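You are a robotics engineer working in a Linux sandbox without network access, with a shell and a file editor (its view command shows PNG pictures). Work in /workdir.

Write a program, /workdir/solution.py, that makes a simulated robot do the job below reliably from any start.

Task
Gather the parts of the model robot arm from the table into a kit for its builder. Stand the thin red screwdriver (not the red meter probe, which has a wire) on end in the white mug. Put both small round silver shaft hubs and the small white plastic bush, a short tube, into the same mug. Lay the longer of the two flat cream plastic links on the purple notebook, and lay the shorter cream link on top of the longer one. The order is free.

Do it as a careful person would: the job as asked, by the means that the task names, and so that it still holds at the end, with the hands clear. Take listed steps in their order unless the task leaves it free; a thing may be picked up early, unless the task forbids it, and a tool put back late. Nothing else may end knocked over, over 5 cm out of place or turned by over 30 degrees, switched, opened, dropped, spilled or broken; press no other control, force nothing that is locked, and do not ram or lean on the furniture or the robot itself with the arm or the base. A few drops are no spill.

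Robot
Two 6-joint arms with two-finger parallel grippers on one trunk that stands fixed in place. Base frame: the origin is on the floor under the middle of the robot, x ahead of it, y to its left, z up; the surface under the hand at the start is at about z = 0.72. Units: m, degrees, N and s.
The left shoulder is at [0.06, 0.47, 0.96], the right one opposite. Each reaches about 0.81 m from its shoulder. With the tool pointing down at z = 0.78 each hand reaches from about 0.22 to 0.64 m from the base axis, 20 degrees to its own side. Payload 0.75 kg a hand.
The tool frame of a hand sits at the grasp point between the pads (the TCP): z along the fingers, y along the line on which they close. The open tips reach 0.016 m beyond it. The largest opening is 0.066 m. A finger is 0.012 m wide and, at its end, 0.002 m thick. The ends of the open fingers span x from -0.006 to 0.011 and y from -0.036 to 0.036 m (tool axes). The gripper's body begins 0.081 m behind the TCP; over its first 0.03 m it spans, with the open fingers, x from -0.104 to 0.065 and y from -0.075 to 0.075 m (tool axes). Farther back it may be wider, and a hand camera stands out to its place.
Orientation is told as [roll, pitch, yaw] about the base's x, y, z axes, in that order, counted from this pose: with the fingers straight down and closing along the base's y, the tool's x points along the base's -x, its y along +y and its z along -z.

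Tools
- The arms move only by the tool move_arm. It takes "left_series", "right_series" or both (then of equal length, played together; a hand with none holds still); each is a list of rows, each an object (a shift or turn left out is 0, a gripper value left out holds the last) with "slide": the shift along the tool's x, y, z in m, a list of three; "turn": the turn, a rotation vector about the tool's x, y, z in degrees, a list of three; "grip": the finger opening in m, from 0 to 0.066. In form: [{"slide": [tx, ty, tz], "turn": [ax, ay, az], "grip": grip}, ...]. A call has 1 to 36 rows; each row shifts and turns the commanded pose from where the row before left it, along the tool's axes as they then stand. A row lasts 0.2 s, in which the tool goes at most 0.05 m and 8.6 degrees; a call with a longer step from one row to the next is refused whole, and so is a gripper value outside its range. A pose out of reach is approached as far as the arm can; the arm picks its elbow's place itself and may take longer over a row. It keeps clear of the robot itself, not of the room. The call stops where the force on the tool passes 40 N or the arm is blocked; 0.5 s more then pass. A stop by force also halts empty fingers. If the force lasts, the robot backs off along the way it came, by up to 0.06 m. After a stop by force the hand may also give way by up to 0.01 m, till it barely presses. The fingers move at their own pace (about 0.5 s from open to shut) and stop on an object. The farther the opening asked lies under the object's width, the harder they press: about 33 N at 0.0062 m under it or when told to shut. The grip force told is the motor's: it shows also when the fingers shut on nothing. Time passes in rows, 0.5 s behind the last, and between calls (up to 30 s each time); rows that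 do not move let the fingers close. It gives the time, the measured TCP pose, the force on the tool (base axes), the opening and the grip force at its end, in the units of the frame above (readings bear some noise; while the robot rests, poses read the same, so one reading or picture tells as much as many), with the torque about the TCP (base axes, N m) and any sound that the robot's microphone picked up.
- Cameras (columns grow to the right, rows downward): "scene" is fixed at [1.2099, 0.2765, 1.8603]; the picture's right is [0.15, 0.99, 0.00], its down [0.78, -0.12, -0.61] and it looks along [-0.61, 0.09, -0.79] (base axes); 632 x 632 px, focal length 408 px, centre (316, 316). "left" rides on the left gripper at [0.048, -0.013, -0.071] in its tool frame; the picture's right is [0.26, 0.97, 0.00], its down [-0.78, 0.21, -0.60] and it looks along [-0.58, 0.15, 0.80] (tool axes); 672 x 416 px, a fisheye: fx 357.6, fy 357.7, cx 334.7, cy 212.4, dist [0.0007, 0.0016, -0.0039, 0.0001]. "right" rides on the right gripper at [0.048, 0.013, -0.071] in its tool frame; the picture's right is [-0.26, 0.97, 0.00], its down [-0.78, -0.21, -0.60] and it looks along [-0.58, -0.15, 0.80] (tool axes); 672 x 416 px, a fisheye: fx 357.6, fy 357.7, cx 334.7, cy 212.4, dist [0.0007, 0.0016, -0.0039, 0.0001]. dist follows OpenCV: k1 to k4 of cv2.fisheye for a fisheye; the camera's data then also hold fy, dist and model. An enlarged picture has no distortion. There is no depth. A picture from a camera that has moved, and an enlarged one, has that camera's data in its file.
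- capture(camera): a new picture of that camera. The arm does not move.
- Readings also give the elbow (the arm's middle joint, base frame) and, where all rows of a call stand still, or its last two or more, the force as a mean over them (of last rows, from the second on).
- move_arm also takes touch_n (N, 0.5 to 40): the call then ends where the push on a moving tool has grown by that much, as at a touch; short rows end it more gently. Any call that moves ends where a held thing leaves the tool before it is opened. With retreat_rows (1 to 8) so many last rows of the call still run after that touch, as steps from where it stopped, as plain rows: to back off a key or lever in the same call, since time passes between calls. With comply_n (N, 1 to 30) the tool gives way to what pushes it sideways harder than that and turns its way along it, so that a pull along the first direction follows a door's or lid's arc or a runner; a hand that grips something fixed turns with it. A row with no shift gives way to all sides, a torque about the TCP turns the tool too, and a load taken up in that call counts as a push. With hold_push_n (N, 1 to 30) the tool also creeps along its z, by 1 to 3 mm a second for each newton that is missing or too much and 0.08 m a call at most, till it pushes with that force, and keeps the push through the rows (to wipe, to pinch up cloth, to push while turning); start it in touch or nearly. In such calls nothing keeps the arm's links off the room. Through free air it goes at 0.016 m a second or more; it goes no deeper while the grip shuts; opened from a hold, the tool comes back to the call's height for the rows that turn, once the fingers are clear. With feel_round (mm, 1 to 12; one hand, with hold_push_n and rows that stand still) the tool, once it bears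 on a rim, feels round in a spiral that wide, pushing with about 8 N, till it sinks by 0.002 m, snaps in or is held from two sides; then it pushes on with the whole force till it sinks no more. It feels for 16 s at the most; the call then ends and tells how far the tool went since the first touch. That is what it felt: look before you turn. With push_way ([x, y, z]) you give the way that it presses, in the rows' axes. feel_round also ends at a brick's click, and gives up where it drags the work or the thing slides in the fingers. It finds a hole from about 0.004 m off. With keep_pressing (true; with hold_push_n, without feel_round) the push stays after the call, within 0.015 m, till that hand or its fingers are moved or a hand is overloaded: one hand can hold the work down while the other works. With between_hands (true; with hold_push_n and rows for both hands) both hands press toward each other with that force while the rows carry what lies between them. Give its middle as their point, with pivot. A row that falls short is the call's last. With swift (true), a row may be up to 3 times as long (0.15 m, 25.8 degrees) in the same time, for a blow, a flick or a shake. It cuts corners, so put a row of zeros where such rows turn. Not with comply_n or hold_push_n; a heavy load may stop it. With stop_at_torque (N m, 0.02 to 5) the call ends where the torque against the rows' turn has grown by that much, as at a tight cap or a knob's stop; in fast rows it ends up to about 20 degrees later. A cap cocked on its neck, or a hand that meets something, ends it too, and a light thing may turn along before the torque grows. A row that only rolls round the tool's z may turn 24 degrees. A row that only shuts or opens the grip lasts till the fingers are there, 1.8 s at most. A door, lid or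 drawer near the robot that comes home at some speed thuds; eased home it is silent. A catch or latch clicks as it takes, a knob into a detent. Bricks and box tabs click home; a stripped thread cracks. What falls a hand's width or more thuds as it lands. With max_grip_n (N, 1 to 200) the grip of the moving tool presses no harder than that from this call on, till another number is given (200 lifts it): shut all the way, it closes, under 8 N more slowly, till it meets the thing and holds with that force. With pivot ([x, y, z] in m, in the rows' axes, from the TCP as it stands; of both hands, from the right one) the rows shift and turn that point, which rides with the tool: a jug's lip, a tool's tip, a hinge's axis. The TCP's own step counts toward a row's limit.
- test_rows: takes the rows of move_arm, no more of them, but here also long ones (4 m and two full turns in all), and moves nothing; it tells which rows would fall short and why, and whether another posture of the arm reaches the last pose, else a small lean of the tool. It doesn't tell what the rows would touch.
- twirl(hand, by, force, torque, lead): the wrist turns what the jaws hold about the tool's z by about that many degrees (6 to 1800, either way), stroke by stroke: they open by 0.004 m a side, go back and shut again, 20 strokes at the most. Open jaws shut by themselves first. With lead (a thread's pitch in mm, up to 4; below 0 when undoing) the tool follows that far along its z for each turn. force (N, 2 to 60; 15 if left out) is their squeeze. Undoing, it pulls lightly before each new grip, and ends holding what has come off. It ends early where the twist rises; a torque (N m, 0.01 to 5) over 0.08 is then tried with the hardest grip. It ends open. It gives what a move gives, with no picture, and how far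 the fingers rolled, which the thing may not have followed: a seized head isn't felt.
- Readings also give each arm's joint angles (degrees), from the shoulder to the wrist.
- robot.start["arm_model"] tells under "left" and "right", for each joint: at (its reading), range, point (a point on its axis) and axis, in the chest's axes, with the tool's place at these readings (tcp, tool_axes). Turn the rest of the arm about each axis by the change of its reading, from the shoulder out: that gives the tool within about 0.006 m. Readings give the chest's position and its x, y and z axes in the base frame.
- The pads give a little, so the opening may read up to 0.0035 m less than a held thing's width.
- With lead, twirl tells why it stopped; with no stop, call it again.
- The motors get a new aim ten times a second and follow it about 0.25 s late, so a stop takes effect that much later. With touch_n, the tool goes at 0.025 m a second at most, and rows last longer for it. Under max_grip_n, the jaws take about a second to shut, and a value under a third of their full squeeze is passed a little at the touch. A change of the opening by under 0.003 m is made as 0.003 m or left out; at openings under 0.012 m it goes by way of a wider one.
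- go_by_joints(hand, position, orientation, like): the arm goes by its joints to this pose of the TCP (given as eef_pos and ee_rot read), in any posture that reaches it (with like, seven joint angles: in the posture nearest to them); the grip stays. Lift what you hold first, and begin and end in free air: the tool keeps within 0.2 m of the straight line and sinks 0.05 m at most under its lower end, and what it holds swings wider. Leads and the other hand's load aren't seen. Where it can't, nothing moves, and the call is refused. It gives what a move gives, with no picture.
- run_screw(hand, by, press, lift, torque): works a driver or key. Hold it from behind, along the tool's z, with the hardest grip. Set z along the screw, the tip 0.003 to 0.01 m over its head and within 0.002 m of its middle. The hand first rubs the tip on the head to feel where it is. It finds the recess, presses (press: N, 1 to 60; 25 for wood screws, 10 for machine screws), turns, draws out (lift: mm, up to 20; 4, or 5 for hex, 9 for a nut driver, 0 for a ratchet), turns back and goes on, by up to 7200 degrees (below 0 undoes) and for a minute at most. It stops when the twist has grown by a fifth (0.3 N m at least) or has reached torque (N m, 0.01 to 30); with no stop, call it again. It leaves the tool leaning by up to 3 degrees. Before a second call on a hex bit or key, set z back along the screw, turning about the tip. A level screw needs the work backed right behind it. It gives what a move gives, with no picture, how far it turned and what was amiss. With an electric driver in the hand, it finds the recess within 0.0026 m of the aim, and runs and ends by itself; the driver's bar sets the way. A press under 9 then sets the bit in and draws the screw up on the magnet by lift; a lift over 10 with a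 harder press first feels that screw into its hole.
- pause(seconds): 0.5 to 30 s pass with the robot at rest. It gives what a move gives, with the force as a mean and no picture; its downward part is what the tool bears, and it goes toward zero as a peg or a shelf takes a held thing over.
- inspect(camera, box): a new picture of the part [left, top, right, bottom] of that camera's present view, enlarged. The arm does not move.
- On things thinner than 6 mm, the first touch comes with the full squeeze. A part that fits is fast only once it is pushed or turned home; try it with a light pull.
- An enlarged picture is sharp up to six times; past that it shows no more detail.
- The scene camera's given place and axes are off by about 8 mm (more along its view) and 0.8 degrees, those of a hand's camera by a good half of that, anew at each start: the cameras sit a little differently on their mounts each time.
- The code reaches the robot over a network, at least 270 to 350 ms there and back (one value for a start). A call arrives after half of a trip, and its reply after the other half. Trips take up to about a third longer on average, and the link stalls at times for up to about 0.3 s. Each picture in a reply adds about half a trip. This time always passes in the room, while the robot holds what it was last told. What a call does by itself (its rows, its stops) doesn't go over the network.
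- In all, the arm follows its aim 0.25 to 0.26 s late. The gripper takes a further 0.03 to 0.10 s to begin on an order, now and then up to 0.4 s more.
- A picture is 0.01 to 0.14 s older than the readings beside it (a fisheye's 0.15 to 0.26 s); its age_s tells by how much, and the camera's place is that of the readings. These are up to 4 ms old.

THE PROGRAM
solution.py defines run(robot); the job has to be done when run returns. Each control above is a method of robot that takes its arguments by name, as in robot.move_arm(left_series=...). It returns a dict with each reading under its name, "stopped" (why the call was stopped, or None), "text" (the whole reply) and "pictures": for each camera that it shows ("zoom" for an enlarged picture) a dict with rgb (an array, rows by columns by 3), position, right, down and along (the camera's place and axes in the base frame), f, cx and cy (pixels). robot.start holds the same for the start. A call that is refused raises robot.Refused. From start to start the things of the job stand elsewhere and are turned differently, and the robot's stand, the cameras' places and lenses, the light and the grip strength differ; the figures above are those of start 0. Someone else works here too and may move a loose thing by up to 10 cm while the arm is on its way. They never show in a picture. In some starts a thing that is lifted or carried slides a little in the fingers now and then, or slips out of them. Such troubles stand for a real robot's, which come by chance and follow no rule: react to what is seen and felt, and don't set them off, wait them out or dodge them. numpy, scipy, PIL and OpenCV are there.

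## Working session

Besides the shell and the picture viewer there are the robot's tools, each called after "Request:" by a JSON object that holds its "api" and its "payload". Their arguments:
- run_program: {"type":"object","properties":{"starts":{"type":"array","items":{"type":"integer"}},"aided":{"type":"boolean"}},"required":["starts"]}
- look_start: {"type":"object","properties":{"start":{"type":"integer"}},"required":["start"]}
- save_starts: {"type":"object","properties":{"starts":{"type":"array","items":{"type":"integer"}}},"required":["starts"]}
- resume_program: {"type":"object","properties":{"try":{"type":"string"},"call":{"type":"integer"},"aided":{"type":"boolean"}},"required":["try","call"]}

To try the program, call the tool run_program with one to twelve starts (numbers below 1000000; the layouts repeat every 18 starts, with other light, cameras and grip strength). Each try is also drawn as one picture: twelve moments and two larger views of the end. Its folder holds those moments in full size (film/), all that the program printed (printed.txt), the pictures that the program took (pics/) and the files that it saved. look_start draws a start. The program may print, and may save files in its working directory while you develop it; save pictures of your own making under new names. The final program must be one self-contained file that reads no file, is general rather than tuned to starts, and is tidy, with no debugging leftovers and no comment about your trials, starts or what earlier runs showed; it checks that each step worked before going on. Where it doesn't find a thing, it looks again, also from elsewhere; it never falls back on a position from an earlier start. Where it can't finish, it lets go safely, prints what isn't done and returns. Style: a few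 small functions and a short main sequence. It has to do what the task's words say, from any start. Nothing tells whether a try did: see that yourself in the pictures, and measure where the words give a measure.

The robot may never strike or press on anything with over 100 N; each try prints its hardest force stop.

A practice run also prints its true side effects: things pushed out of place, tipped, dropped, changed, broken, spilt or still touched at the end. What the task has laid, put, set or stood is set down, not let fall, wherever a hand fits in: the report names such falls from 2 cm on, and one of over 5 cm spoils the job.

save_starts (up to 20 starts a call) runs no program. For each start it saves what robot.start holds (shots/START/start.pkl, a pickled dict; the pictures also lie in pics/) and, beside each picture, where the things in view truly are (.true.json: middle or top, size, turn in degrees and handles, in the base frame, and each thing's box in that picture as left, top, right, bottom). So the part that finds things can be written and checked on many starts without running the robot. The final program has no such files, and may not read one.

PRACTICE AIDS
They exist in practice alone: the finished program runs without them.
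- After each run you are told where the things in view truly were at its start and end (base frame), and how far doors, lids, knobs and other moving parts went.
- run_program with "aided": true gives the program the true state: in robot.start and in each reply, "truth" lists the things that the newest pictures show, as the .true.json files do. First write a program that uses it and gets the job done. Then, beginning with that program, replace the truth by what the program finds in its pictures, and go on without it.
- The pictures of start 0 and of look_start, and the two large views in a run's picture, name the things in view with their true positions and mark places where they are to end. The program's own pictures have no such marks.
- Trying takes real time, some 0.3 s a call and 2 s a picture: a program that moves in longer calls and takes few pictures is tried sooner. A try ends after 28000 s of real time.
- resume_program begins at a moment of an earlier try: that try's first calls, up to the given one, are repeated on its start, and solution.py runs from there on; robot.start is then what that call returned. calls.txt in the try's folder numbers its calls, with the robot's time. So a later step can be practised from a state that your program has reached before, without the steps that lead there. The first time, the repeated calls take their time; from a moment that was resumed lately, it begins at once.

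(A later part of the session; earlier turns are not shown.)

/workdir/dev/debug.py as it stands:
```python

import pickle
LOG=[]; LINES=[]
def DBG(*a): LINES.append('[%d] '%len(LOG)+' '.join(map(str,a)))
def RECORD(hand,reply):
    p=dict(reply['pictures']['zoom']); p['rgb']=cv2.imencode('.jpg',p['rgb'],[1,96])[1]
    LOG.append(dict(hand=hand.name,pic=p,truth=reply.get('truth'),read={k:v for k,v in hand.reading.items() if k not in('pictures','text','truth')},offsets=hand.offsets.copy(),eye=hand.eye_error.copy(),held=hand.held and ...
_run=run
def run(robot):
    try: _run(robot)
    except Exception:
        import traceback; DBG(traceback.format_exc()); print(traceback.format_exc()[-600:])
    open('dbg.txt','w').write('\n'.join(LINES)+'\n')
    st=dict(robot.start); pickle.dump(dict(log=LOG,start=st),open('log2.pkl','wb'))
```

Request:
{"api": "run_program", "payload": {"starts": [19,21,24,25], "aided": true}}

```text
start 19: the program ran to its end; ended at 1665 s after 737 calls; force stops 0; side effects: none; picture: runs/009_start19/film.png
truly, at the start (base frame, m): insulated screwdriver middle [0.384, 0.364, 0.726], turned 43.0 degrees; mug middle [0.43, -0.388, 0.767], turned 175.0 degrees; motor stand middle [0.797, 0.854, 0.799], turned -98.0 degrees; shaft hub middle [0.311, -0.153, 0.726], turned -138.0 degrees; shaft hub middle [0.404, -0.24, 0.726], turned -127.0 degrees; nylon bush middle [0.32, -0.308, 0.73], turned -130.0 degrees; long link middle [0.328, 0.056, 0.728], turned -53.0 degrees; notebook middle [0.516, -0.078, 0.729], turned 89.0 degrees; short link middle [0.497, 0.22, 0.728], turned -145.0 degrees; circuit board middle [0.57, 0.11, 0.726], turned -85.0 degrees; spray button middle [0.74, -0.23, 0.844], slid to -0.0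 (shut 0.0, open 0.006); cross screwdriver middle [0.68, 0.07, 0.735], turned -86.0 degrees; wiring sheet middle [0.6, -0.38, 0.72], its own corners [[0.533, -0.27, 0.72], [0.519, -0.48, 0.721], [0.666, -0.49, 0.721], [0.681, -0.281, 0.72]], 100% lying open; iron cord middle [0.681, -0.109, 0.726]
truly, at the end (base frame, m): insulated screwdriver middle [0.327, 0.0, 0.726], turned 1.0 degrees; mug middle [0.431, -0.389, 0.767], turned 171.0 degrees; motor stand middle [0.797, 0.854, 0.799], turned -98.0 degrees; shaft hub middle [0.451, -0.392, 0.733], turned -146.0 degrees; shaft hub middle [0.452, -0.393, 0.745], turned -127.0 degrees; nylon bush middle [0.433, -0.382, 0.737], turned -121.0 degrees; long link middle [0.509, -0.081, 0.744], turned -121.0 degrees; notebook middle [0.516, -0.078, 0.729], turned 89.0 degrees; short link middle [0.481, -0.034, 0.752], turned 152.0 degrees; wiring sheet middle [0.6, -0.38, 0.72], its own corners [[0.533, -0.27, 0.72], [0.519, -0.48, 0.721], [0.666, -0.49, 0.721], [0.681, -0.281, 0.72]], 100% lying open; test probe middle [0.554, 0.64, 0.726], turned -90.0 degrees
truly, parts that move: spray button slides from 0 (shut) to 6 (open) mm: -0 at the start, -0 to -0 on the way, -0 at the end; space bar slides from 0 (shut) to 2 (open) mm: -0 at the start, -0 to -0 on the way, -0 at the end; enter key slides from 0 (shut) to 2 (open) mm: -0 at the start, -0 to -0 on the way, -0 at the end; kitchen scale tare button slides from 0 (shut) to 2 (open) mm: -0 at the start, -0 to -0 on the way, -0 at the end; printed wheel turns from 0 (shut) to 360 (open) degrees: 0 at the start, 0 to 0 on the way, 0 at the end; meter dial turns from 0 (shut) to 270 (open) degrees: 0 at the start, 0 to 0 on the way, 0 at the end; speed knob turns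 from 0 (shut) to 270 (open) degrees: 0 at the start, 0 to 0 on the way, 0 at the end
Not done: short link, screwdriver

start 21: the program ran to its end; ended at 1110 s after 565 calls; force stops 0; side effects: none; picture: runs/009_start21/film.png
truly, at the start (base frame, m): insulated screwdriver middle [0.277, 0.398, 0.726], turned 0.0 degrees; mug middle [0.395, -0.336, 0.767], turned 89.0 degrees; motor stand middle [0.797, 0.854, 0.799], turned -98.0 degrees; shaft hub middle [0.299, -0.009, 0.726], turned 151.0 degrees; shaft hub middle [0.292, -0.208, 0.726], turned -123.0 degrees; nylon bush middle [0.292, -0.332, 0.73], turned 89.0 degrees; long link middle [0.383, 0.206, 0.728], turned -21.0 degrees; notebook middle [0.502, -0.134, 0.729], turned 178.0 degrees; short link middle [0.52, 0.029, 0.728], turned 9.0 degrees; circuit board middle [0.57, 0.11, 0.726], turned -85.0 degrees; cross screwdriver middle [0.68, 0.07, 0.735], turned -86.0 degrees
truly, at the end (base frame, m): insulated screwdriver middle [0.398, -0.357, 0.787], turned -165.0 degrees; mug middle [0.391, -0.332, 0.767], turned 96.0 degrees; motor stand middle [0.797, 0.854, 0.799], turned -98.0 degrees; shaft hub middle [0.393, -0.35, 0.745], turned 157.0 degrees; shaft hub middle [0.394, -0.35, 0.733], turned -113.0 degrees; nylon bush middle [0.407, -0.335, 0.737], turned 135.0 degrees; long link middle [0.33, 0.0, 0.728], turned 92.0 degrees; notebook middle [0.502, -0.134, 0.729], turned 178.0 degrees; short link middle [0.339, -0.038, 0.745], turned 47.0 degrees; wiring sheet middle [0.6, -0.38, 0.72], its own corners [[0.533, -0.27, 0.72], [0.519, -0.48, 0.721], [0.666, -0.49, 0.721], [0.681, -0.281, 0.72]], 100% lying open; test probe middle [0.554, 0.64, 0.726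], turned -90.0 degrees
truly, parts that move: spray button slides from 0 (shut) to 6 (open) mm: -0 at the start, -0 to -0 on the way, -0 at the end; space bar slides from 0 (shut) to 2 (open) mm: -0 at the start, -0 to -0 on the way, -0 at the end; enter key slides from 0 (shut) to 2 (open) mm: -0 at the start, -0 to -0 on the way, -0 at the end; heat dial turns from 0 (shut) to 270 (open) degrees: 0 at the start, 0 to 0 on the way, 0 at the end; solder wire slides from 0 (shut) to 45 (open) mm: 0 at the start, 0 to 0 on the way, 0 at the end; printed wheel turns from 0 (shut) to 360 (open) degrees: 0 at the start, 0 to 0 on the way, 0 at the end; meter dial turns from 0 (shut) to 270 (open) degrees: 0 at the start, 0 to 0 on the way, 0 at the end; top pedestal drawer slides from 0 (shut) to 455 (open) mm: 0 at the start, 0 to 0 on the way, 0 at the end
Not done: long link, short link

start 24: the program ran to its end; ended at 1043 s after 494 calls; force stops 3, the hardest at 40 N; side effects: none; picture: runs/009_start24/film.png
truly, at the start (base frame, m): insulated screwdriver middle [0.373, 0.299, 0.726], turned -30.0 degrees; mug middle [0.451, -0.413, 0.767], turned -128.0 degrees; motor stand middle [0.797, 0.854, 0.799], turned -98.0 degrees; shaft hub middle [0.295, -0.113, 0.726], turned 56.0 degrees; shaft hub middle [0.335, -0.168, 0.726], turned -50.0 degrees; nylon bush middle [0.342, -0.357, 0.73], turned -103.0 degrees; long link middle [0.32, 0.143, 0.728], turned 89.0 degrees; notebook middle [0.452, -0.136, 0.726], turned -173.0 degrees; short link middle [0.458, 0.119, 0.728], turned 7.0 degrees; circuit board middle [0.57, 0.11, 0.726], turned -85.0 degrees; cross screwdriver middle [0.68, 0.07, 0.735], turned -86.0 degrees
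truly, at the end (base frame, m): insulated screwdriver middle [0.455, -0.39, 0.787], turned -94.0 degrees; mug middle [0.454, -0.411, 0.767], turned -116.0 degrees; motor stand middle [0.797, 0.854, 0.799], turned -98.0 degrees; shaft hub middle [0.448, -0.405, 0.733], turned 66.0 degrees; shaft hub middle [0.476, -0.386, 0.733], turned -37.0 degrees; nylon bush middle [0.458, -0.373, 0.74], turned -111.0 degrees; long link middle [0.448, -0.137, 0.741], turned -69.0 degrees; notebook middle [0.452, -0.136, 0.726], turned -173.0 degrees; short link middle [0.44, -0.094, 0.758], turned -24.0 degrees; wiring sheet middle [0.6, -0.38, 0.72], its own corners [[0.533, -0.27, 0.72], [0.519, -0.48, 0.721], [0.666, -0.49, 0.721], [0.681, -0.281, 0.72]], 100% lying open; test probe middle [0.554, 0.64, 0.726], turned -90.0 degrees
truly, parts that move: spray button slides from 0 (shut) to 6 (open) mm: -0 at the start, -0 to -0 on the way, -0 at the end; space bar slides from 0 (shut) to 2 (open) mm: -0 at the start, -0 to -0 on the way, -0 at the end; enter key slides from 0 (shut) to 2 (open) mm: -0 at the start, -0 to -0 on the way, -0 at the end; kitchen scale tare button slides from 0 (shut) to 2 (open) mm: -0 at the start, -0 to -0 on the way, -0 at the end; sprung minus contact slides from 0 (shut) to 4 (open) mm: -0 at the start, -0 to -0 on the way, -0 at the end
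The kit is complete.

start 25: the program ran to its end; ended at 918 s after 440 calls; force stops 14, the hardest at 40 N; side effects: none; picture: runs/009_start25/film.png
truly, at the start (base frame, m): insulated screwdriver middle [0.375, 0.439, 0.726], turned -6.0 degrees; mug middle [0.399, -0.211, 0.767], turned -177.0 degrees; motor stand middle [0.847, 0.954, 0.799], turned -98.0 degrees; shaft hub middle [0.399, 0.038, 0.726], turned -134.0 degrees; shaft hub middle [0.413, -0.055, 0.726], turned 177.0 degrees; nylon bush middle [0.406, -0.103, 0.73], turned 81.0 degrees; long link middle [0.399, 0.254, 0.728], turned 124.0 degrees; notebook middle [0.557, -0.035, 0.729], turned 108.0 degrees; short link middle [0.508, 0.113, 0.728], turned 4.0 degrees; circuit board middle [0.62, 0.21, 0.726], turned -85.0 degrees
truly, at the end (base frame, m): insulated screwdriver middle [0.364, 0.115, 0.726], turned 0.0 degrees; mug middle [0.4, -0.211, 0.767], turned -178.0 degrees; motor stand middle [0.847, 0.954, 0.799], turned -98.0 degrees; shaft hub middle [0.432, 0.054, 0.726], turned -62.0 degrees; shaft hub middle [0.416, -0.211, 0.733], turned 177.0 degrees; nylon bush middle [0.43, -0.202, 0.743], turned 33.0 degrees; long link middle [0.553, -0.032, 0.744], turned -57.0 degrees; notebook middle [0.557, -0.035, 0.729], turned 108.0 degrees; short link middle [0.529, -0.003, 0.76], turned -70.0 degrees
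truly, parts that move: spray button slides from 0 (shut) to 6 (open) mm: -0 at the start, -0 to -0 on the way, -0 at the end
Not done: hub, screwdriver
```

```bash
cd /workdir; ls; ls dev runs; wc -l dev/p*.py dev/debug.py; cat dev/p0_head.py dev/p1_shapes.py dev/p2_vision.py
```

```text
__pycache__
dev
pics
runs
shots
solution.py
start0
dev:
build.sh
cal.pkl
core0.py
debug.py
ev1.py
ev2.py
ev3.py
ev4.py
ev5.py
ev6.py
ev7.py
ev8.py
ev9.py
gt.py
lib.py
m0.png
m1.png
m2.png
mlog.py
mont.py
o_00.png
o_01.png
o_02.png
o_03.png
o_04.png
o_05.png
o_06.png
o_07.png
o_08.png
o_09.png
o_10.png
o_11.png
o_12.png
o_13.png
o_14.png
p0_head.py
p1_shapes.py
p2_vision.py
p3_hand.py
p4_plan.py
p5_job.py
pics.py
sight.pkl
summ.py
t1.py
t2.py
t3.py
tail_collect.py
tile.py
tr.py
util.py
v.png

runs:
002_start16
003_start16
004_start16
005_start18
005_start22
005_start26
005_start32
006_start22
007_start19
007_start20
007_start21
007_start23
007_start24
007_start25
008_start18
009_start19
009_start21
009_start24
009_start25
   30 dev/p0_head.py
   58 dev/p1_shapes.py
  190 dev/p2_vision.py
  236 dev/p3_hand.py
  122 dev/p4_plan.py
  312 dev/p5_job.py
   16 dev/pics.py
   14 dev/debug.py
  978 total
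"""Gathers the parts of a model robot arm into a kit, with two arms and their hand cameras."""
import itertools
from collections import Counter, namedtuple

import cv2
import numpy as np
from scipy.optimize import least_squares
from scipy.spatial.transform import Rotation

TABLE = 0.72
UP = np.array([0.0, 0.0, 1.0])


def turn(yaw, pitch=0.0):
    (c, cp), (s, sp) = np.cos(np.radians([yaw, pitch])), np.sin(np.radians([yaw, pitch]))
    return np.array([[c * cp, -s, c * sp], [s * cp, c, s * sp], [-sp, 0, cp]])


def wrap(angle):
    return (angle + 180) % 360 - 180


def unit(v):
    return v / (np.linalg.norm(v, axis=-1, keepdims=True) + 1e-12)


def apart(a, b):
    """Level distance between points."""
    return np.linalg.norm(np.asarray(a)[..., :2] - np.asarray(b)[..., :2], axis=-1)


# ---- What the things look like: convex parts, in mm from the middle of each thing's foot ----

def disc(x, radius, *heights):
    angles = np.linspace(0, 2 * np.pi, 32, endpoint=False)
    return np.array([(x + radius * np.cos(a), radius * np.sin(a), z) for z in heights for a in angles]) / 1000


def rod(height, *sections):
    """A round bar along x, from (x, radius) pairs."""
    return np.vstack([disc(height, radius, x)[:, ::-1] for x, radius in sections])


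def block(xs, ys, zs):
    return np.array(list(itertools.product(xs, ys, zs))) / 1000


def link_parts(length):
    boss, end = 22 - length / 2, length / 2 - 13
    return [(np.vstack([disc(boss, 22, 0, 10), disc(end, 13, 0, 10)]), 'pale'),
            (disc(boss, 16, 17), None), (disc(boss, 2.8, 17), 'hole'), (disc(end, 2.8, 10), 'hole')]


Shape = namedtuple('Shape', 'parts level grain yaws corner')
SHAPES = {
    'hub': Shape([(disc(0, 9.7, 7), 'pale'), (disc(0, 2.8, 12), 'hole')], 0.007, 0.001, [0], 0.01),
    'bush': Shape([(rod(10, (-13.1, 10.1), (-12.6, 10.6), (12.6, 10.6), (13.1, 10.1)), 'pale')], 0.010, 0.001, range(0, 180, 12), 0),
    'mug': Shape([(np.vstack([disc(0, 39.7, 94), disc(0, 38, 3)]), 'pale'), (disc(0, 36.2, 94), 'hole')], 0.094, 0.0015, [0], 0.04),
    'notebook': Shape([(block((-75, 75), (-105, 105), (4, 15)), 'purple')], 0.013, 0.003, range(0, 180, 5), 0),
    'long link': Shape(link_parts(145), 0.010, 0.002, range(0, 360, 5), 0.02),
    'short link': Shape(link_parts(110), 0.010, 0.002, range(0, 360, 5), 0.02),
    'screwdriver': Shape([(rod(5.5, (-72.5, 5), (-68, 6), (-2, 6), (2.5, 4.5)), 'red'),
                          (rod(5.5, (2.5, 2.2), (64.5, 2.2)), 'yellow')], 0.006, 0.0015, range(0, 360, 4), 0),
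}
SIZES = {kind: abs(np.vstack([points for points, _ in shape.parts])).max(0) for kind, shape in SHAPES.items()}


class Thing(namedtuple('Thing', 'kind at axes score', defaults=[0.0])):
    @property
    def yaw(self):
        return np.degrees(np.arctan2(self.axes[1, 0], self.axes[0, 0]))

    def place(self, points):
        return self.at + np.asarray(points) @ self.axes.T

    def parts(self):
        return [(self.place(points), colour) for points, colour in SHAPES[self.kind].parts]

    def distance(self, points):
        """How far points are from the upright block, with round corners, that the thing fills."""
        corner, local = SHAPES[self.kind].corner, (points - self.at) @ turn(self.yaw)
        beside = abs(local[..., :2]) - SIZES[self.kind][:2] + corner
        beside = np.linalg.norm(np.maximum(beside, 0), axis=-1) + np.minimum(beside.max(-1), 0) - corner
        return np.maximum(beside, local[..., 2] - SIZES[self.kind][2])

    def covers(self, point, margin=0.0):
        return self.distance(np.r_[point[:2], self.at[2] - 1]) < margin


# ---- Finding things in a picture ----

LYING = np.array([0.01, 0.01, 0.01, 0.02, 0.02, 0.2])
GRIPPED = np.array([0.01, 0.001, 0.003, 0.02, 0.15, 0.03])


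class View:
    """An enlarged picture with the camera's true place and the part that the hand hides."""

    def __init__(self, picture, origin, axes, in_the_way):
        self.rgb = picture['rgb'].astype(np.float32)
        self.f, self.centre = picture['f'], np.array([picture['cx'], picture['cy']])
        self.origin, self.axes = origin, axes
        hidden = np.zeros(self.rgb.shape[:2], np.uint8)
        for points in in_the_way:
            cv2.fillConvexPoly(hidden, cv2.convexHull(self.project(points).astype(np.int32)), 1)
        self.clear = 1 - cv2.dilate(hidden, np.ones((3, 3)), iterations=int(self.f / 50)).astype(np.float32)

    def project(self, points):
        v = (points - self.origin) @ self.axes
        return self.f * v[..., :2] / np.maximum(v[..., 2:], 0.005) + self.centre

    def ray(self, pixel):
        return self.axes @ np.r_[(pixel - self.centre) / self.f, 1]

    def sample(self, pixels, blur):
        """Brightness, redness and blueness (logarithmic) at a grid of pixels, and which of them are in view."""
        pixels = pixels.astype(np.float32)
        smooth = cv2.GaussianBlur(self.rgb, (0, 0), max(blur, 0.6))
        r, g, b = cv2.split(np.log(cv2.remap(smooth, pixels, None, cv2.INTER_LINEAR, borderMode=cv2.BORDER_REPLICATE) + 8))
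        return np.dstack([g / 2, r - g, b - g]), cv2.remap(self.clear, pixels, None, cv2.INTER_LINEAR) > 0.99

    def plan(self, middle, radius, grain):
        """The level square round a point as if seen from straight above."""
        steps = np.arange(-radius, radius, grain)
        grid = middle + np.dstack([*np.meshgrid(steps, steps), np.zeros((len(steps),) * 2)])
        return (grid, *self.sample(self.project(grid), 0.5 * grain * self.f / np.linalg.norm(middle - self.origin)))


def has_colour(tones, colour):
    red, blue = tones[..., 1], tones[..., 2]
    return {'pale': (red < 0.2) & (abs(blue) < 0.4), 'purple': (red > 0.05) & (blue > 0.28), 'red': red > 0.75,
            'yellow': (red < 0.33) & (blue < -0.42), 'wood': (red > 0.2) & (red < 0.7) & (abs(blue + 0.2) < 0.22)}[colour]


def outline(points, project, count):
    """Evenly spaced points on the rim of a convex part as it is projected, and the rim's direction there."""
    flat = project(points)
    hull = cv2.convexHull(flat.astype(np.float32), returnPoints=False)[:, 0]
    hull = np.r_[hull, hull[0]]
    run = np.r_[0, np.cumsum(apart(flat[hull[1:]], flat[hull[:-1]]))]
    at = lambda s: np.stack([np.interp(s * run[-1] / count, run, c) for c in points[hull].T], axis=1)
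    spots = np.arange(count) + 0.5
    return at(spots), unit(at(spots + 0.3) - at(spots - 0.3))


def rim(thing, project):
    """The outlines of all parts, with more points on the longer ones, and which points are of a hole."""
    lines = []
    for (own, _), (points, colour) in zip(SHAPES[thing.kind].parts, thing.parts()):
        count = int(10 + 350 * np.ptp(own, axis=0).max())
        lines.append((*outline(points, project, count), [colour == 'hole'] * count))
    return [np.concatenate(column) for column in zip(*lines)]


def candidates(view, kind, middle, radius):
    """Places and turns at which the edges and colours of a level thing match best."""
    shape = SHAPES[kind]
    half = int(np.hypot(*SIZES[kind][:2]) / shape.grain) + 3
    grid, tones, seen = view.plan(middle + shape.level * UP, radius + half * shape.grain, shape.grain)
    slope = (cv2.Sobel(tones, -1, 1, 0) + 1j * cv2.Sobel(tones, -1, 0, 1)) / 8
    edges = seen * (slope ** 2).sum(2) / ((abs(slope) ** 2).sum(2) + 0.03 ** 2)
    colours = {c: seen * (has_colour(tones, c) - 0.5) for _, c in shape.parts if c not in (None, 'hole')}
    if not all((layer > 0).any() for layer in colours.values()):
        return []
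    layers = np.dstack([edges.real, edges.imag, *colours.values()]).astype(np.float32)
    cell = lambda points: np.round((points - middle)[:, :2] / shape.grain).astype(np.int32) + half
    scores = []
    for yaw in shape.yaws:
        thing = Thing(kind, middle, turn(yaw))
        mask = np.zeros((2 * half + 1, 2 * half + 1, layers.shape[2]), np.float32)
        points, along, _ = rim(thing, lambda p: p[:, :2])
        double = (along[:, 0] + 1j * along[:, 1]) ** 2 / -len(points)
        np.add.at(mask[..., :2], tuple(cell(points).T[::-1]), np.c_[double.real, double.imag])
        for points, colour in thing.parts():
            if colour in colours:
                inside = cv2.fillConvexPoly(np.zeros(mask.shape[:2]), cv2.convexHull(cell(points)), 1)
                around = cv2.dilate(inside, np.ones((7, 7))) - inside
                mask[..., 2 + list(colours).index(colour)] = (inside / inside.sum() - 0.5 * around / around.sum()) / len(colours)
        scores.append(cv2.matchTemplate(layers, mask, cv2.TM_CCORR))
    best, turns = np.max(scores, axis=0), np.argmax(scores, axis=0)
    peaks = np.argwhere((best == cv2.dilate(best, np.ones((half, half)))) & (best > 0.55))
    peaks = sorted(map(tuple, peaks), key=lambda peak: -best[peak])[:5]
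    return [Thing(kind, grid[i + half, j + half] - shape.level * UP, turn(shape.yaws[turns[i, j]]), best[i, j]) for i, j in peaks]


def edge_search(view, thing, reach):
    """For each point of the thing's outline, the nearest strong edge across it, up to reach (m) away."""
    points, along, hole = rim(thing, view.project)
    pixels = view.project(points)
    across = unit(view.project(points + 0.001 * along) - pixels)[:, ::-1] * [1, -1]
    span = max(reach * view.f / np.linalg.norm(points.mean(0) - view.origin), 3)
    steps = np.linspace(-span, span, 25)
    tones, seen = view.sample(pixels[:, None] + steps[:, None] * across[:, None], span / 12)
    outward = tones[:, 4:] - tones[:, :-4]
    contrast = np.where(hole[:, None], outward[..., 0], np.linalg.norm(outward, axis=2))
    best = (contrast * (1 - 0.5 * (steps[2:-2] / span) ** 2)).argmax(1)
    found = (contrast.max(1) > 0.025) & (best > 0) & (best < 20)
    return points, across, pixels + steps[best + 2, None] * across, found, seen.all(1)


def refine(view, thing, slack):
    """Shifts and turns the thing till its outline lies on the picture's edges; slack is how far it may (m, rad)."""
    pivot, change = SHAPES[thing.kind].level * UP, np.zeros(6)
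    scale = np.linalg.norm(thing.place(pivot) - view.origin) / view.f
    fitted = thing

    def moved(x):
        shift, spin = np.split(x * slack, 2)
        axes = thing.axes @ Rotation.from_rotvec(spin).as_matrix()
        return thing._replace(at=thing.at + thing.axes @ (pivot + shift) - axes @ pivot, axes=axes)

    for reach in SHAPES[thing.kind].grain * np.array([3, 2, 1.2, 0.8]):
        points, across, edge, found, seen = edge_search(view, fitted, reach)
        local, use = (points - fitted.at) @ fitted.axes, found & seen
        gaps = lambda x: ((view.project(moved(x).place(local)) - edge) * across).sum(1) * scale
        change = least_squares(lambda x: np.r_[gaps(x)[use] / (reach / 4), x], change, loss='soft_l1', max_nfev=6).x
        fitted = moved(change)
    on_edge = use & (abs(gaps(change)) < max(0.45 * reach, 1.2 * scale))
    return fitted, on_edge.sum() / max(seen.sum(), 1), seen.mean()


def colour_match(view, thing):
    """The least share of a part that has its colour, and the greatest share of a part's surroundings that has it too."""
    inside, around = [1.0], [0.0]
    for points, colour in thing.parts():
        if colour not in (None, 'hole'):
            edge, along = outline(points, view.project, 32)
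            within = [edge + k * (edge.mean(0) - edge) for k in (0.2, 0.35, 0.5)]
            beyond = [edge + k * unit(np.cross(along, edge - view.origin)) for k in (0.002, 0.004)]
            for spots, shares in ((within, inside), (beyond, around)):
                tones, seen = view.sample(view.project(np.array(spots)), 0.6)
                shares += [has_colour(tones, colour)[seen].mean()] if seen.any() else []
    return min(inside), max(around)


def recognise(view, kinds, middle, radius):
    """The things of these kinds within radius of middle, best first; of two at one place only the better stays."""
    fits, things = [], []
    for kind in kinds:
        for guess in candidates(view, kind, middle, radius):
            thing, edges, seen = refine(view, guess, LYING)
            inside, around = colour_match(view, thing)
            score = (edges + min(guess.score / max(seen, 0.5) / 1.4, 1)) / 2 * inside * (1 - around / 2)
            if seen > (0.45 if kind == 'notebook' else 0.6) and edges > 0.55 and score > 0.68 and abs(thing.at[2] - middle[2]) < 0.045:
                fits.append(thing._replace(score=score * min(seen + 0.2, 1)))
    for thing in sorted(fits, key=lambda t: -t.score):
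        rivals = [t for t in things if (t.kind == 'notebook') == (thing.kind == 'notebook')]
        if not any(t.covers(thing.at) or thing.covers(t.at) for t in rivals):
            things.append(thing)
    return things


def confirm(view, thing):
    """The thing as it is seen where it is expected; itself where the picture tells nothing; None if it has gone."""
    fits = [refine(view, guess, LYING) for guess in [thing] + candidates(view, thing.kind, thing.at, 0.012)[:1]]
    fit, edges, seen = max(fits, key=lambda f: f[1])
    DBG('confirm', thing.kind, 'e%.2f s%.2f' % (edges, seen), np.round(colour_match(view, fit), 2), np.round((fit.at - thing.at) * 1e3, 1))
    if edges > 0.65 and seen > 0.4 and colour_match(view, fit)[0] > 0.75 and abs(fit.at[2] - thing.at[2]) < 0.012:
        return fit._replace(score=edges)
    inside, around = colour_match(view, thing)
    return thing if inside > 0.85 and (around < 0.2 or thing.kind != 'notebook') else None


def find_held(view, held):
    """Where a thing lies in the fingers, as it may have slid or swivelled between the pads."""
    at, axes = view.tool
    best = 0.6, held
    for swivel, slide in itertools.product((0, -8, 8, -16, 16, -25, 25), (0, -0.007, 0.007, -0.014, 0.014, -0.021, 0.021)):
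        spin = turn(0, swivel)
        guess = Thing(held.kind, at + axes @ (PAD + spin @ (held.place([slide, 0, 0]) - PAD)), axes @ spin @ held.axes)
        fit, edges, seen = refine(view, guess, GRIPPED)
        if edges > best[0] and seen > 0.2:
            best = edges, in_hand(fit, at, axes)
        if best[0] > 0.85:
            break
    DBG('held', held.kind, 'e%.2f' % best[0], swivel, slide, np.round((best[1].at - held.at) @ held.axes * 1e3, 1), np.round(Rotation.from_matrix(held.axes.T @ best[1].axes).as_rotvec(degrees=True), 1))
    return best[1]
```

```bash
cd /workdir; cat dev/p3_hand.py dev/p4_plan.py
```

```text
# ---- The arms ----

class Pose(namedtuple('Pose', 'at yaw pitch')):
    """A place of the grasp point; with a pitch above 0 the fingers point to the camera's side."""

    @property
    def axes(self):
        return turn(self.yaw, self.pitch) * [-1, 1, -1]

    @staticmethod
    def of(at, axes):
        yaw = np.degrees(np.arctan2(-axes[0, 1], axes[1, 1]))
        fingers = axes[:, 2] @ turn(yaw)
        return Pose(at, yaw, np.degrees(np.arctan2(-fingers[0], -fingers[2])))

    def shifted(self, by):
        return self._replace(at=self.at + by)

    def raised(self, height):
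        return self.shifted(max(height - self.at[2], 0) * UP)


def displaced(at, axes, by):
    return at + by[:3], Rotation.from_rotvec(by[3:]).as_matrix() @ axes


def finger_parts(gap):
    sections = [(0, 2, -3, 8), (22, 12, -10, 14), (49, 25, -19, 23), (66, 28, -26, 29)]
    finger = np.array([(x, 500 * gap + y, 16 - back) for back, thick, *xs in sections for x in xs for y in (0, thick)])
    return [finger / 1000, finger / 1000 * [1, -1, 1]]


class Hand:
    """An arm and its camera. Each joint's reading is off by an angle, which it learns from what it sees."""
    UPPER, FORE, WRIST = 0.3058, 0.3001, 0.1997

    def __init__(self, robot, name, side):
        self.robot, self.name, self.side = robot, name, side
        self.shoulder = np.array([0.06, 0.47 * side, 0.96])
        self.reading, self.lens = robot.start, robot.start['pictures'][name]
        self.offsets, self.eye_error = np.zeros(6), np.zeros(3)
        self.sightings, self.held = [], None
        self.start_afresh()
        at, axes = self.as_read()
        self.eye = (self.lens['position'] - at) @ axes
        self.optics = axes.T @ np.transpose([self.lens[k] for k in ('right', 'down', 'along')])

    def read(self, what):
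        return self.reading[f'{self.name}_{what}']

    def posture(self, at, axes):
        """The joints' axes, a point on each, the degrees left to the nearest limit, and the hand's unwound yaw."""
        wrist = at - self.WRIST * axes[:, 2]
        span, out = np.linalg.norm(wrist - self.shoulder), unit((wrist - self.shoulder) * [1, 1, 0])
        half = np.arccos(min((self.UPPER ** 2 + span ** 2 - self.FORE ** 2) / (2 * self.UPPER * span), 1))
        rise = np.arcsin((wrist - self.shoulder)[2] / span) + half
        elbow = self.shoulder + self.UPPER * (np.cos(rise) * out + np.sin(rise) * UP)
        fore, level = unit(wrist - elbow), np.array([-out[1], out[0], 0])
        hinge = unit(np.cross(fore, axes[:, 2]))
        rise, half, bend, roll, bearing = np.degrees([
            rise, half, np.arccos(fore @ axes[:, 2]), np.arctan2(-hinge @ axes[:, 0], hinge @ axes[:, 1]), np.arctan2(out[1], out[0])])
        return (np.array([UP, level, level, fore, hinge, axes[:, 2]]), np.array([self.shoulder] * 2 + [elbow] + [wrist] * 3),
                min(rise - 12, half - 13, 70 - half, bend - 20, 118 - bend, 165 - abs(roll)), bearing + roll)

    def leverage(self, at, axes):
        """How the grasp point shifts and turns with each joint."""
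        directions, points = self.posture(at, axes)[:2]
        return np.c_[np.cross(directions, at - points), directions]

    def margin(self, pose):
        return self.posture(pose.at, pose.axes)[2]

    def corrected(self, at, axes):
        return displaced(at, axes, self.offsets @ self.leverage(at, axes))

    def as_read(self):
        return np.array(self.read('eef_pos')), Rotation.from_euler('xyz', self.read('ee_rot'), degrees=True).as_matrix() * [-1, 1, -1]

    def measured(self):
        return self.corrected(*self.as_read())

    def route(self, *poses):
        """Close steps from the present aim through the poses, drawn in where the arm would be too short."""
        steps, start = [], self.aim
        for goal in map(self.unwound, poses):
            count = int(max(np.linalg.norm(goal.at - start.at) / 0.04, np.hypot(goal.yaw - start.yaw, goal.pitch - start.pitch) / 7.5)) + 1
            for k in np.arange(1, count) / count:
                step = Pose(*(a + k * (b - a) for a, b in zip(start, goal)))
                inward = unit((self.shoulder - step.at) * [1, 1, 0]) * np.sign(apart(step.at, self.shoulder) - 0.4)
                nearer = (step.shifted(d * inward) for d in np.arange(0, 0.15, 0.005))
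                steps.append(next((s for s in nearer if self.margin(s) > -3), step))
            steps.append(start := goal)
        return steps

    def rows_to(self, pose):
        near = displaced(pose.at, pose.axes, -self.offsets @ self.leverage(pose.at, pose.axes))
        at, axes = displaced(pose.at, pose.axes, -self.offsets @ self.leverage(*near) - self.lag)
        was_at, was_axes = self.command
        spin = Rotation.from_matrix(was_axes.T @ axes).as_rotvec()
        count = int(max(np.linalg.norm(at - was_at) / 0.049, np.degrees(np.linalg.norm(spin)) / 8.4)) + 1
        self.command = at, axes
        return [{'slide': Rotation.from_rotvec(-spin * k / count).apply((at - was_at) @ was_axes / count).tolist(),
                 'turn': np.degrees(spin / count).tolist()} for k in range(count)]

    def play(self, rows, **options):
        self.reading = self.robot.move_arm(**{f'{self.name}_series': rows}, **options)
        return not self.reading['stopped']

    def move(self, *poses, **options):
        """Goes through the poses; False if it was stopped or fell short, and then the aim is where the hand is."""
        steps = self.route(*poses)
        rows, self.aim = [row for step in steps for row in self.rows_to(step)], steps[-1]
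        if all(self.play(rows[i:i + 36], **options) for i in range(0, len(rows), 36)) and np.linalg.norm(self.miss()[:3]) < 0.04:
            return True
        DBG('STOP', self.name, str(self.reading['stopped'])[29:75], np.round(self.miss() * 1e3, 1))
        self.start_afresh()
        return False

    def start_afresh(self):
        self.command, self.lag = self.as_read(), np.zeros(6)
        self.aim = self.unwound(Pose.of(*self.measured()))

    def unwound(self, pose):
        """The same pose with the yaw that the wrist can reach without passing its stop."""
        yaw = self.posture(pose.at, pose.axes)[3]
        return pose._replace(yaw=yaw + wrap(pose.yaw - yaw))

    def lower(self, pose):
        """Sinks gently to a pose and returns by how much it has stayed above it."""
        for height in (0.02, 0):
            for _ in range(3):
                before = self.measured()[0][2]
                if self.move(pose.shifted(height * UP), touch_n=10) or not 0.003 < min(before - self.aim.at[2], self.aim.at[2] - pose.at[2] - height):
                    break
            above = self.measured()[0][2] - pose.at[2]
            if above > height + 0.008:
                break
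            if height:
                self.allow_for_lag()
        return above

    def miss(self):
        at, axes = self.measured()
        return np.r_[at - self.aim.at, Rotation.from_matrix(axes @ self.aim.axes.T).as_rotvec()]

    def allow_for_lag(self):
        """After a way down: the joints' friction will hold the hand off its aim alike on the rest of the way."""
        self.lag = self.lag + self.miss()

    def grip(self, opening):
        self.play([{'grip': opening}, {}])
        return self.read('finger_gap')

    def viewpoint(self, point, distance, lean):
        """A pose from which the point is seen past the fingers, along a line that leans so much from upright."""
        aside = self.held is not None and 'link' in self.held.kind
        sight = unit(np.array([-0.2, 0.5 * self.side, 0.85] if aside else [-0.36 if self.held is None else -0.25, 0.1 * self.side, 0.92]))
        poses = []
        for yaw, pitch in itertools.product(range(-180, 180, 15), range(-20, 31, 5)):
            axes = Pose(point, yaw, pitch).axes
            pose = Pose(point - axes @ (distance * sight + self.eye), yaw, pitch)
            poses.append((apart(axes @ sight, lean) + abs(wrap(yaw - self.aim.yaw)) / 1200, pose))
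        return next((pose for _, pose in sorted(poses, key=lambda p: p[0]) if pose.at[0] > 0.24 and self.margin(pose) > 0), None)

    def picture(self, point, half):
        """An enlarged picture of the square of so many pixels round a point."""
        at, axes = self.measured()
        sight = unit(((point - at) @ axes - self.eye - self.eye_error) @ self.optics)
        middle = self.lens['f'] * np.arccos(sight[2]) * unit(sight[:2]) + [self.lens['cx'], self.lens['cy']]
        middle = np.clip(middle, half, np.array(self.lens['rgb'].shape[1::-1]) - half)
        return self.enlarged([int(v) for v in (*(middle - half), *(middle + half))])

    def enlarged(self, box):
        reply = self.robot.inspect(camera=self.name, box=box)
        RECORD(self, reply)
        return reply['pictures']['zoom']

    def view(self, picture, hide_held=True):
        axes = np.transpose([picture[k] for k in ('right', 'down', 'along')]) @ self.optics.T
        as_read = picture['position'] - axes @ self.eye, axes
        at, axes = self.corrected(*as_read)
        parts = finger_parts(self.read('finger_gap')) + [p for p, _ in (self.held.parts() if self.held and hide_held else [])]
        view = View(picture, at + axes @ (self.eye + self.eye_error), axes @ self.optics, [at + p @ axes.T for p in parts])
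        view.tool, view.as_read = (at, axes), as_read
        return view

    def note(self, view, thing, label):
        """Keeps a sighting of a thing that stands on the table; all those with one label may be of one place."""
        level = SHAPES[thing.kind].level
        (at, axes), (read_at, read_axes) = view.tool, view.as_read
        eye, sight = (view.origin - at) @ axes, (thing.at + level * thing.axes[:, 2] - view.origin) @ axes
        self.sightings.append((label, read_at, read_axes @ eye, read_axes @ sight, TABLE + level, self.leverage(read_at, read_axes)))

    def learn(self):
        """The joint offsets with which things keep their places and sizes from one view to the next."""
        labels, at, eye, sight, height, leverage = map(np.array, zip(*self.sightings))
        first, second = np.nonzero(np.triu(labels[:, None] == labels, 1))
        far = np.linalg.norm(sight, axis=1)

        def places(offsets):
            error = offsets @ leverage
            spin = Rotation.from_rotvec(error[:, 3:])
            origin, ray = at + error[:, :3] + spin.apply(eye), spin.apply(sight)
            stretch = (height - origin[:, 2]) / ray[:, 2]
            return (origin + stretch[:, None] * ray)[:, :2], stretch - 1, error[:, :3].mean(0)

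        def misfit(offsets):
            spots, stretch, shift = places(offsets)
            return np.r_[(weights[:, None] * (spots[first] - spots[second])).ravel(), stretch * size_weights, shift / 0.005,
                         offsets / np.radians([1.5, 0.7, 0.7, 3.5, 1.5, 3])]

        for doubt in (0.02, 0.01, 0.005, 0.003):
            spots, stretch, _ = places(self.offsets)
            weights = 1 / (1 + (apart(spots[first], spots[second]) / doubt) ** 2) / (0.002 + 0.003 * (far[first] + far[second]))
            size_weights = 1 / (1 + (stretch / (10 * doubt)) ** 2) / 0.015
            self.offsets = least_squares(misfit, self.offsets, max_nfev=8).x

    def find_fingertips(self, pictures):
        """Works out how the camera sits from the open fingers, which stay dark in all of the pictures."""
        view = self.view(pictures[0])
        at, axes = view.tool
        light = np.max([cv2.medianBlur(p['rgb'].max(2), 5) for p in pictures], axis=0)
        corners = np.array([(0.008, s * self.read('finger_gap') / 2, 0.016) for s in (1, -1)])
        rows, cols = np.indices(light.shape)
        found = []
        for corner, (u, v) in zip(corners, view.project(at + corners @ axes.T)):
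            near = np.hypot(cols - u, rows - v) < 0.13 * view.f
            dark = near & (light < np.percentile(light[near], [3, 75]).mean())
            dark = cv2.morphologyEx(dark.astype(np.uint8), cv2.MORPH_OPEN, np.ones((3, 3)))
            _, labels, stats, _ = cv2.connectedComponentsWithStats(dark)
            spots = np.argwhere(labels == 1 + stats[1:, 4].argmax())[:, ::-1]
            found.append(spots[(spots @ [-0.6 * np.sign(corner[1]), -1]).argmax()])
        fit = least_squares(lambda e: np.r_[(view.project(at + (corners - e) @ axes.T) - found).ravel(), e / 0.005], np.zeros(3))
        self.eye_error = self.eye_error + fit.x


# ---- Choosing grasps ----

Grip = namedtuple('Grip', 'along turns tips width opening')
GRIPS = {
    'hub': Grip([0], range(0, 360, 30), 0.003, 0.02, 0.04),
    'bush': Grip([0], [0, 180], 0.006, 0.021, 0.04),
    'long link': Grip([-0.012, -0.027, 0.003], [0, 180], 0.002, 0.038, 0.06),
    'short link': Grip([-0.009, -0.024, 0.006], [0, 180], 0.002, 0.038, 0.06),
    'screwdriver': Grip([-0.03, -0.055], [0, 180], 0.001, 0.012, 0.034),
}
PAD = np.array([0.002, 0, 0.011])
BODY = np.vstack([block((-20, 20), range(-75, 76, 30), [-81]), block((-60, -105), (-45, 0, 45), [-96]), block([-115], (-45, 0, 45), [-118]),
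                  block([54], (-30, 0, 30), [-68]), block([65], (-30, 0, 30), (-79, -110))])
ROBOT_FRONT, ROBOT_TOP = 0.19, 0.86
YAWS = range(0, 360, 15)


def in_hand(thing, at, axes):
    """The thing in the tool's frame."""
    return thing._replace(at=(thing.at - at) @ axes, axes=axes.T @ thing.axes)


def pose_for(held, at, axes):
    """Where the tool has to be for the held thing to be at this place."""
    pose = Pose.of(at, axes @ held.axes.T)
    return pose.shifted(-pose.axes @ held.at)


def holds(kind):
    """The ways to hold a thing that lies flat, each with a cost for being slanted or off its middle."""
    grip = GRIPS[kind]
    for along, yaw, pitch in itertools.product(grip.along, grip.turns, range(-40, 41, 10)):
        axes = Pose(0, yaw, pitch).axes
        lowest = (np.vstack(finger_parts(0)) @ axes[2]).min()
        at = np.r_[[along, 0] - axes[:2] @ PAD, grip.tips - lowest]
        yield ((pitch - 5) / 30) ** 2 + (along != grip.along[0]), in_hand(Thing(kind, np.zeros(3), np.eye(3)), at, axes)


def clearance(pose, points, things):
    """The least room between these points of the hand and the things or the robot."""
    points = pose.at + points @ pose.axes.T
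    room = [np.maximum(points[:, 0] - ROBOT_FRONT - 0.015, points[:, 2] - ROBOT_TOP)]
    for thing in things:
        if apart(thing.at, pose.at) < 0.35:
            room.append(thing.distance(points))
            if thing.kind == 'mug':
                room.append(np.maximum(np.maximum(apart(points, thing.at) - 0.077, points[:, 2] - TABLE - 0.085), 0.004))
    return np.min(room)


def strain(hand, pose, opening, things):
    """A cost that grows as a pose nears the arm's limits or other things."""
    margin = min(hand.margin(pose), hand.margin(pose.shifted(0.05 * UP)))
    if margin < -3:
        return np.inf
    room = clearance(pose, np.vstack([BODY, *finger_parts(opening)]), things)
    return (max(6 - margin, 0) / 3) ** 2 + (max(0.012 - room, 0) / 0.005) ** 2


def best_placing(hand, held, placings, things):
    opening = GRIPS[held.kind].width + 0.01
    options = [(cost + strain(hand, pose, opening, things) + abs(wrap(pose.yaw - hand.aim.yaw)) / 500, pose) for cost, pose in placings(held)]
    return min(options, key=lambda option: option[0], default=(np.inf, None))


def picking(hand, held, thing, things):
    return strain(hand, pose_for(held, thing.at, thing.axes), GRIPS[thing.kind].opening, things)


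def plan_direct(hand, thing, placings, things, beside_goal):
    """The cost and the hold with which this hand best takes the thing to its goal."""
    best = np.inf, None
    for cost, held in sorted(((c + picking(hand, h, thing, things), h) for c, h in holds(thing.kind)), key=lambda o: o[0]):
        if cost < best[0]:
            best = min(best, (cost + best_placing(hand, held, placings, beside_goal)[0], held), key=lambda o: o[0])
    return best


def plan_relay(giver, taker, thing, spots, placings, things, beside_goal):
    """The cost, the hold and the spot at which one hand best lays the thing down for the other."""
    gives = [(cost + picking(giver, held, thing, things), held) for cost, held in holds(thing.kind)]
    takes = [(cost + best_placing(taker, held, placings, beside_goal)[0], held) for cost, held in holds(thing.kind)]
    gives, takes = (sorted((o for o in options if o[0] < np.inf), key=lambda o: o[0])[:14] for options in (gives, takes))
    best = np.inf, None, None
    for spot in spots if gives and takes else []:
        onward = min(cost + picking(taker, held, spot, things) for cost, held in takes) + spot.score
        if onward + gives[0][0] < best[0]:
            best = min([best] + [(onward + cost + picking(giver, held, spot, things), held, spot) for cost, held in gives], key=lambda o: o[0])
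    return best


def lying(at, yaws):
    """Placings that lay the held thing flat; yaws are (cost, yaw) pairs, and at gives the place for a yaw."""
    return lambda held: [(cost, pose_for(held, at(yaw), turn(yaw))) for cost, yaw in yaws]


def into_mug(mug):
    """The fingers as deep in the mug as they fit."""
    return lambda held: [(0, Pose(mug.at + turn(yaw) @ [PAD[0], 0, 0.072 + GRIPS[held.kind].tips], yaw, 0)) for yaw in range(0, 360, 30)]


def upright_in(mug):
    """The screwdriver's tip on the mug's bottom and its handle leaning close to the rim."""
    def placings(held):
        if (held.axes.T @ -held.at)[0] > -0.045:
            return []
        ways = [(mug.at + turn(yaw) @ [-0.018, 0, 0.007], turn(yaw, 83.5)) for yaw in YAWS]
        poses = [pose_for(held, tip - axes @ [0.0725, 0, 0.0055], axes) for tip, axes in ways]
        return [((pose.pitch / 45) ** 4, pose) for pose in poses if abs(pose.pitch) < 58]
    return placings


def on_notebook(notebook):
    at = notebook.at + SIZES['notebook'][2] * UP
    return lying(lambda yaw: at, [(0.3 * np.cos(np.radians(yaw)) ** 2, notebook.yaw + yaw) for yaw in YAWS])


def on_link(link):
    """The short link balanced on the long one's boss, if it can be then along the long one."""
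    boss = link.place([-0.0475, 0, 0.017])
    return lying(lambda yaw: boss + turn(yaw) @ [0.009, 0, 0], [(abs(wrap(yaw)) / 40, link.yaw + yaw) for yaw in YAWS])
```

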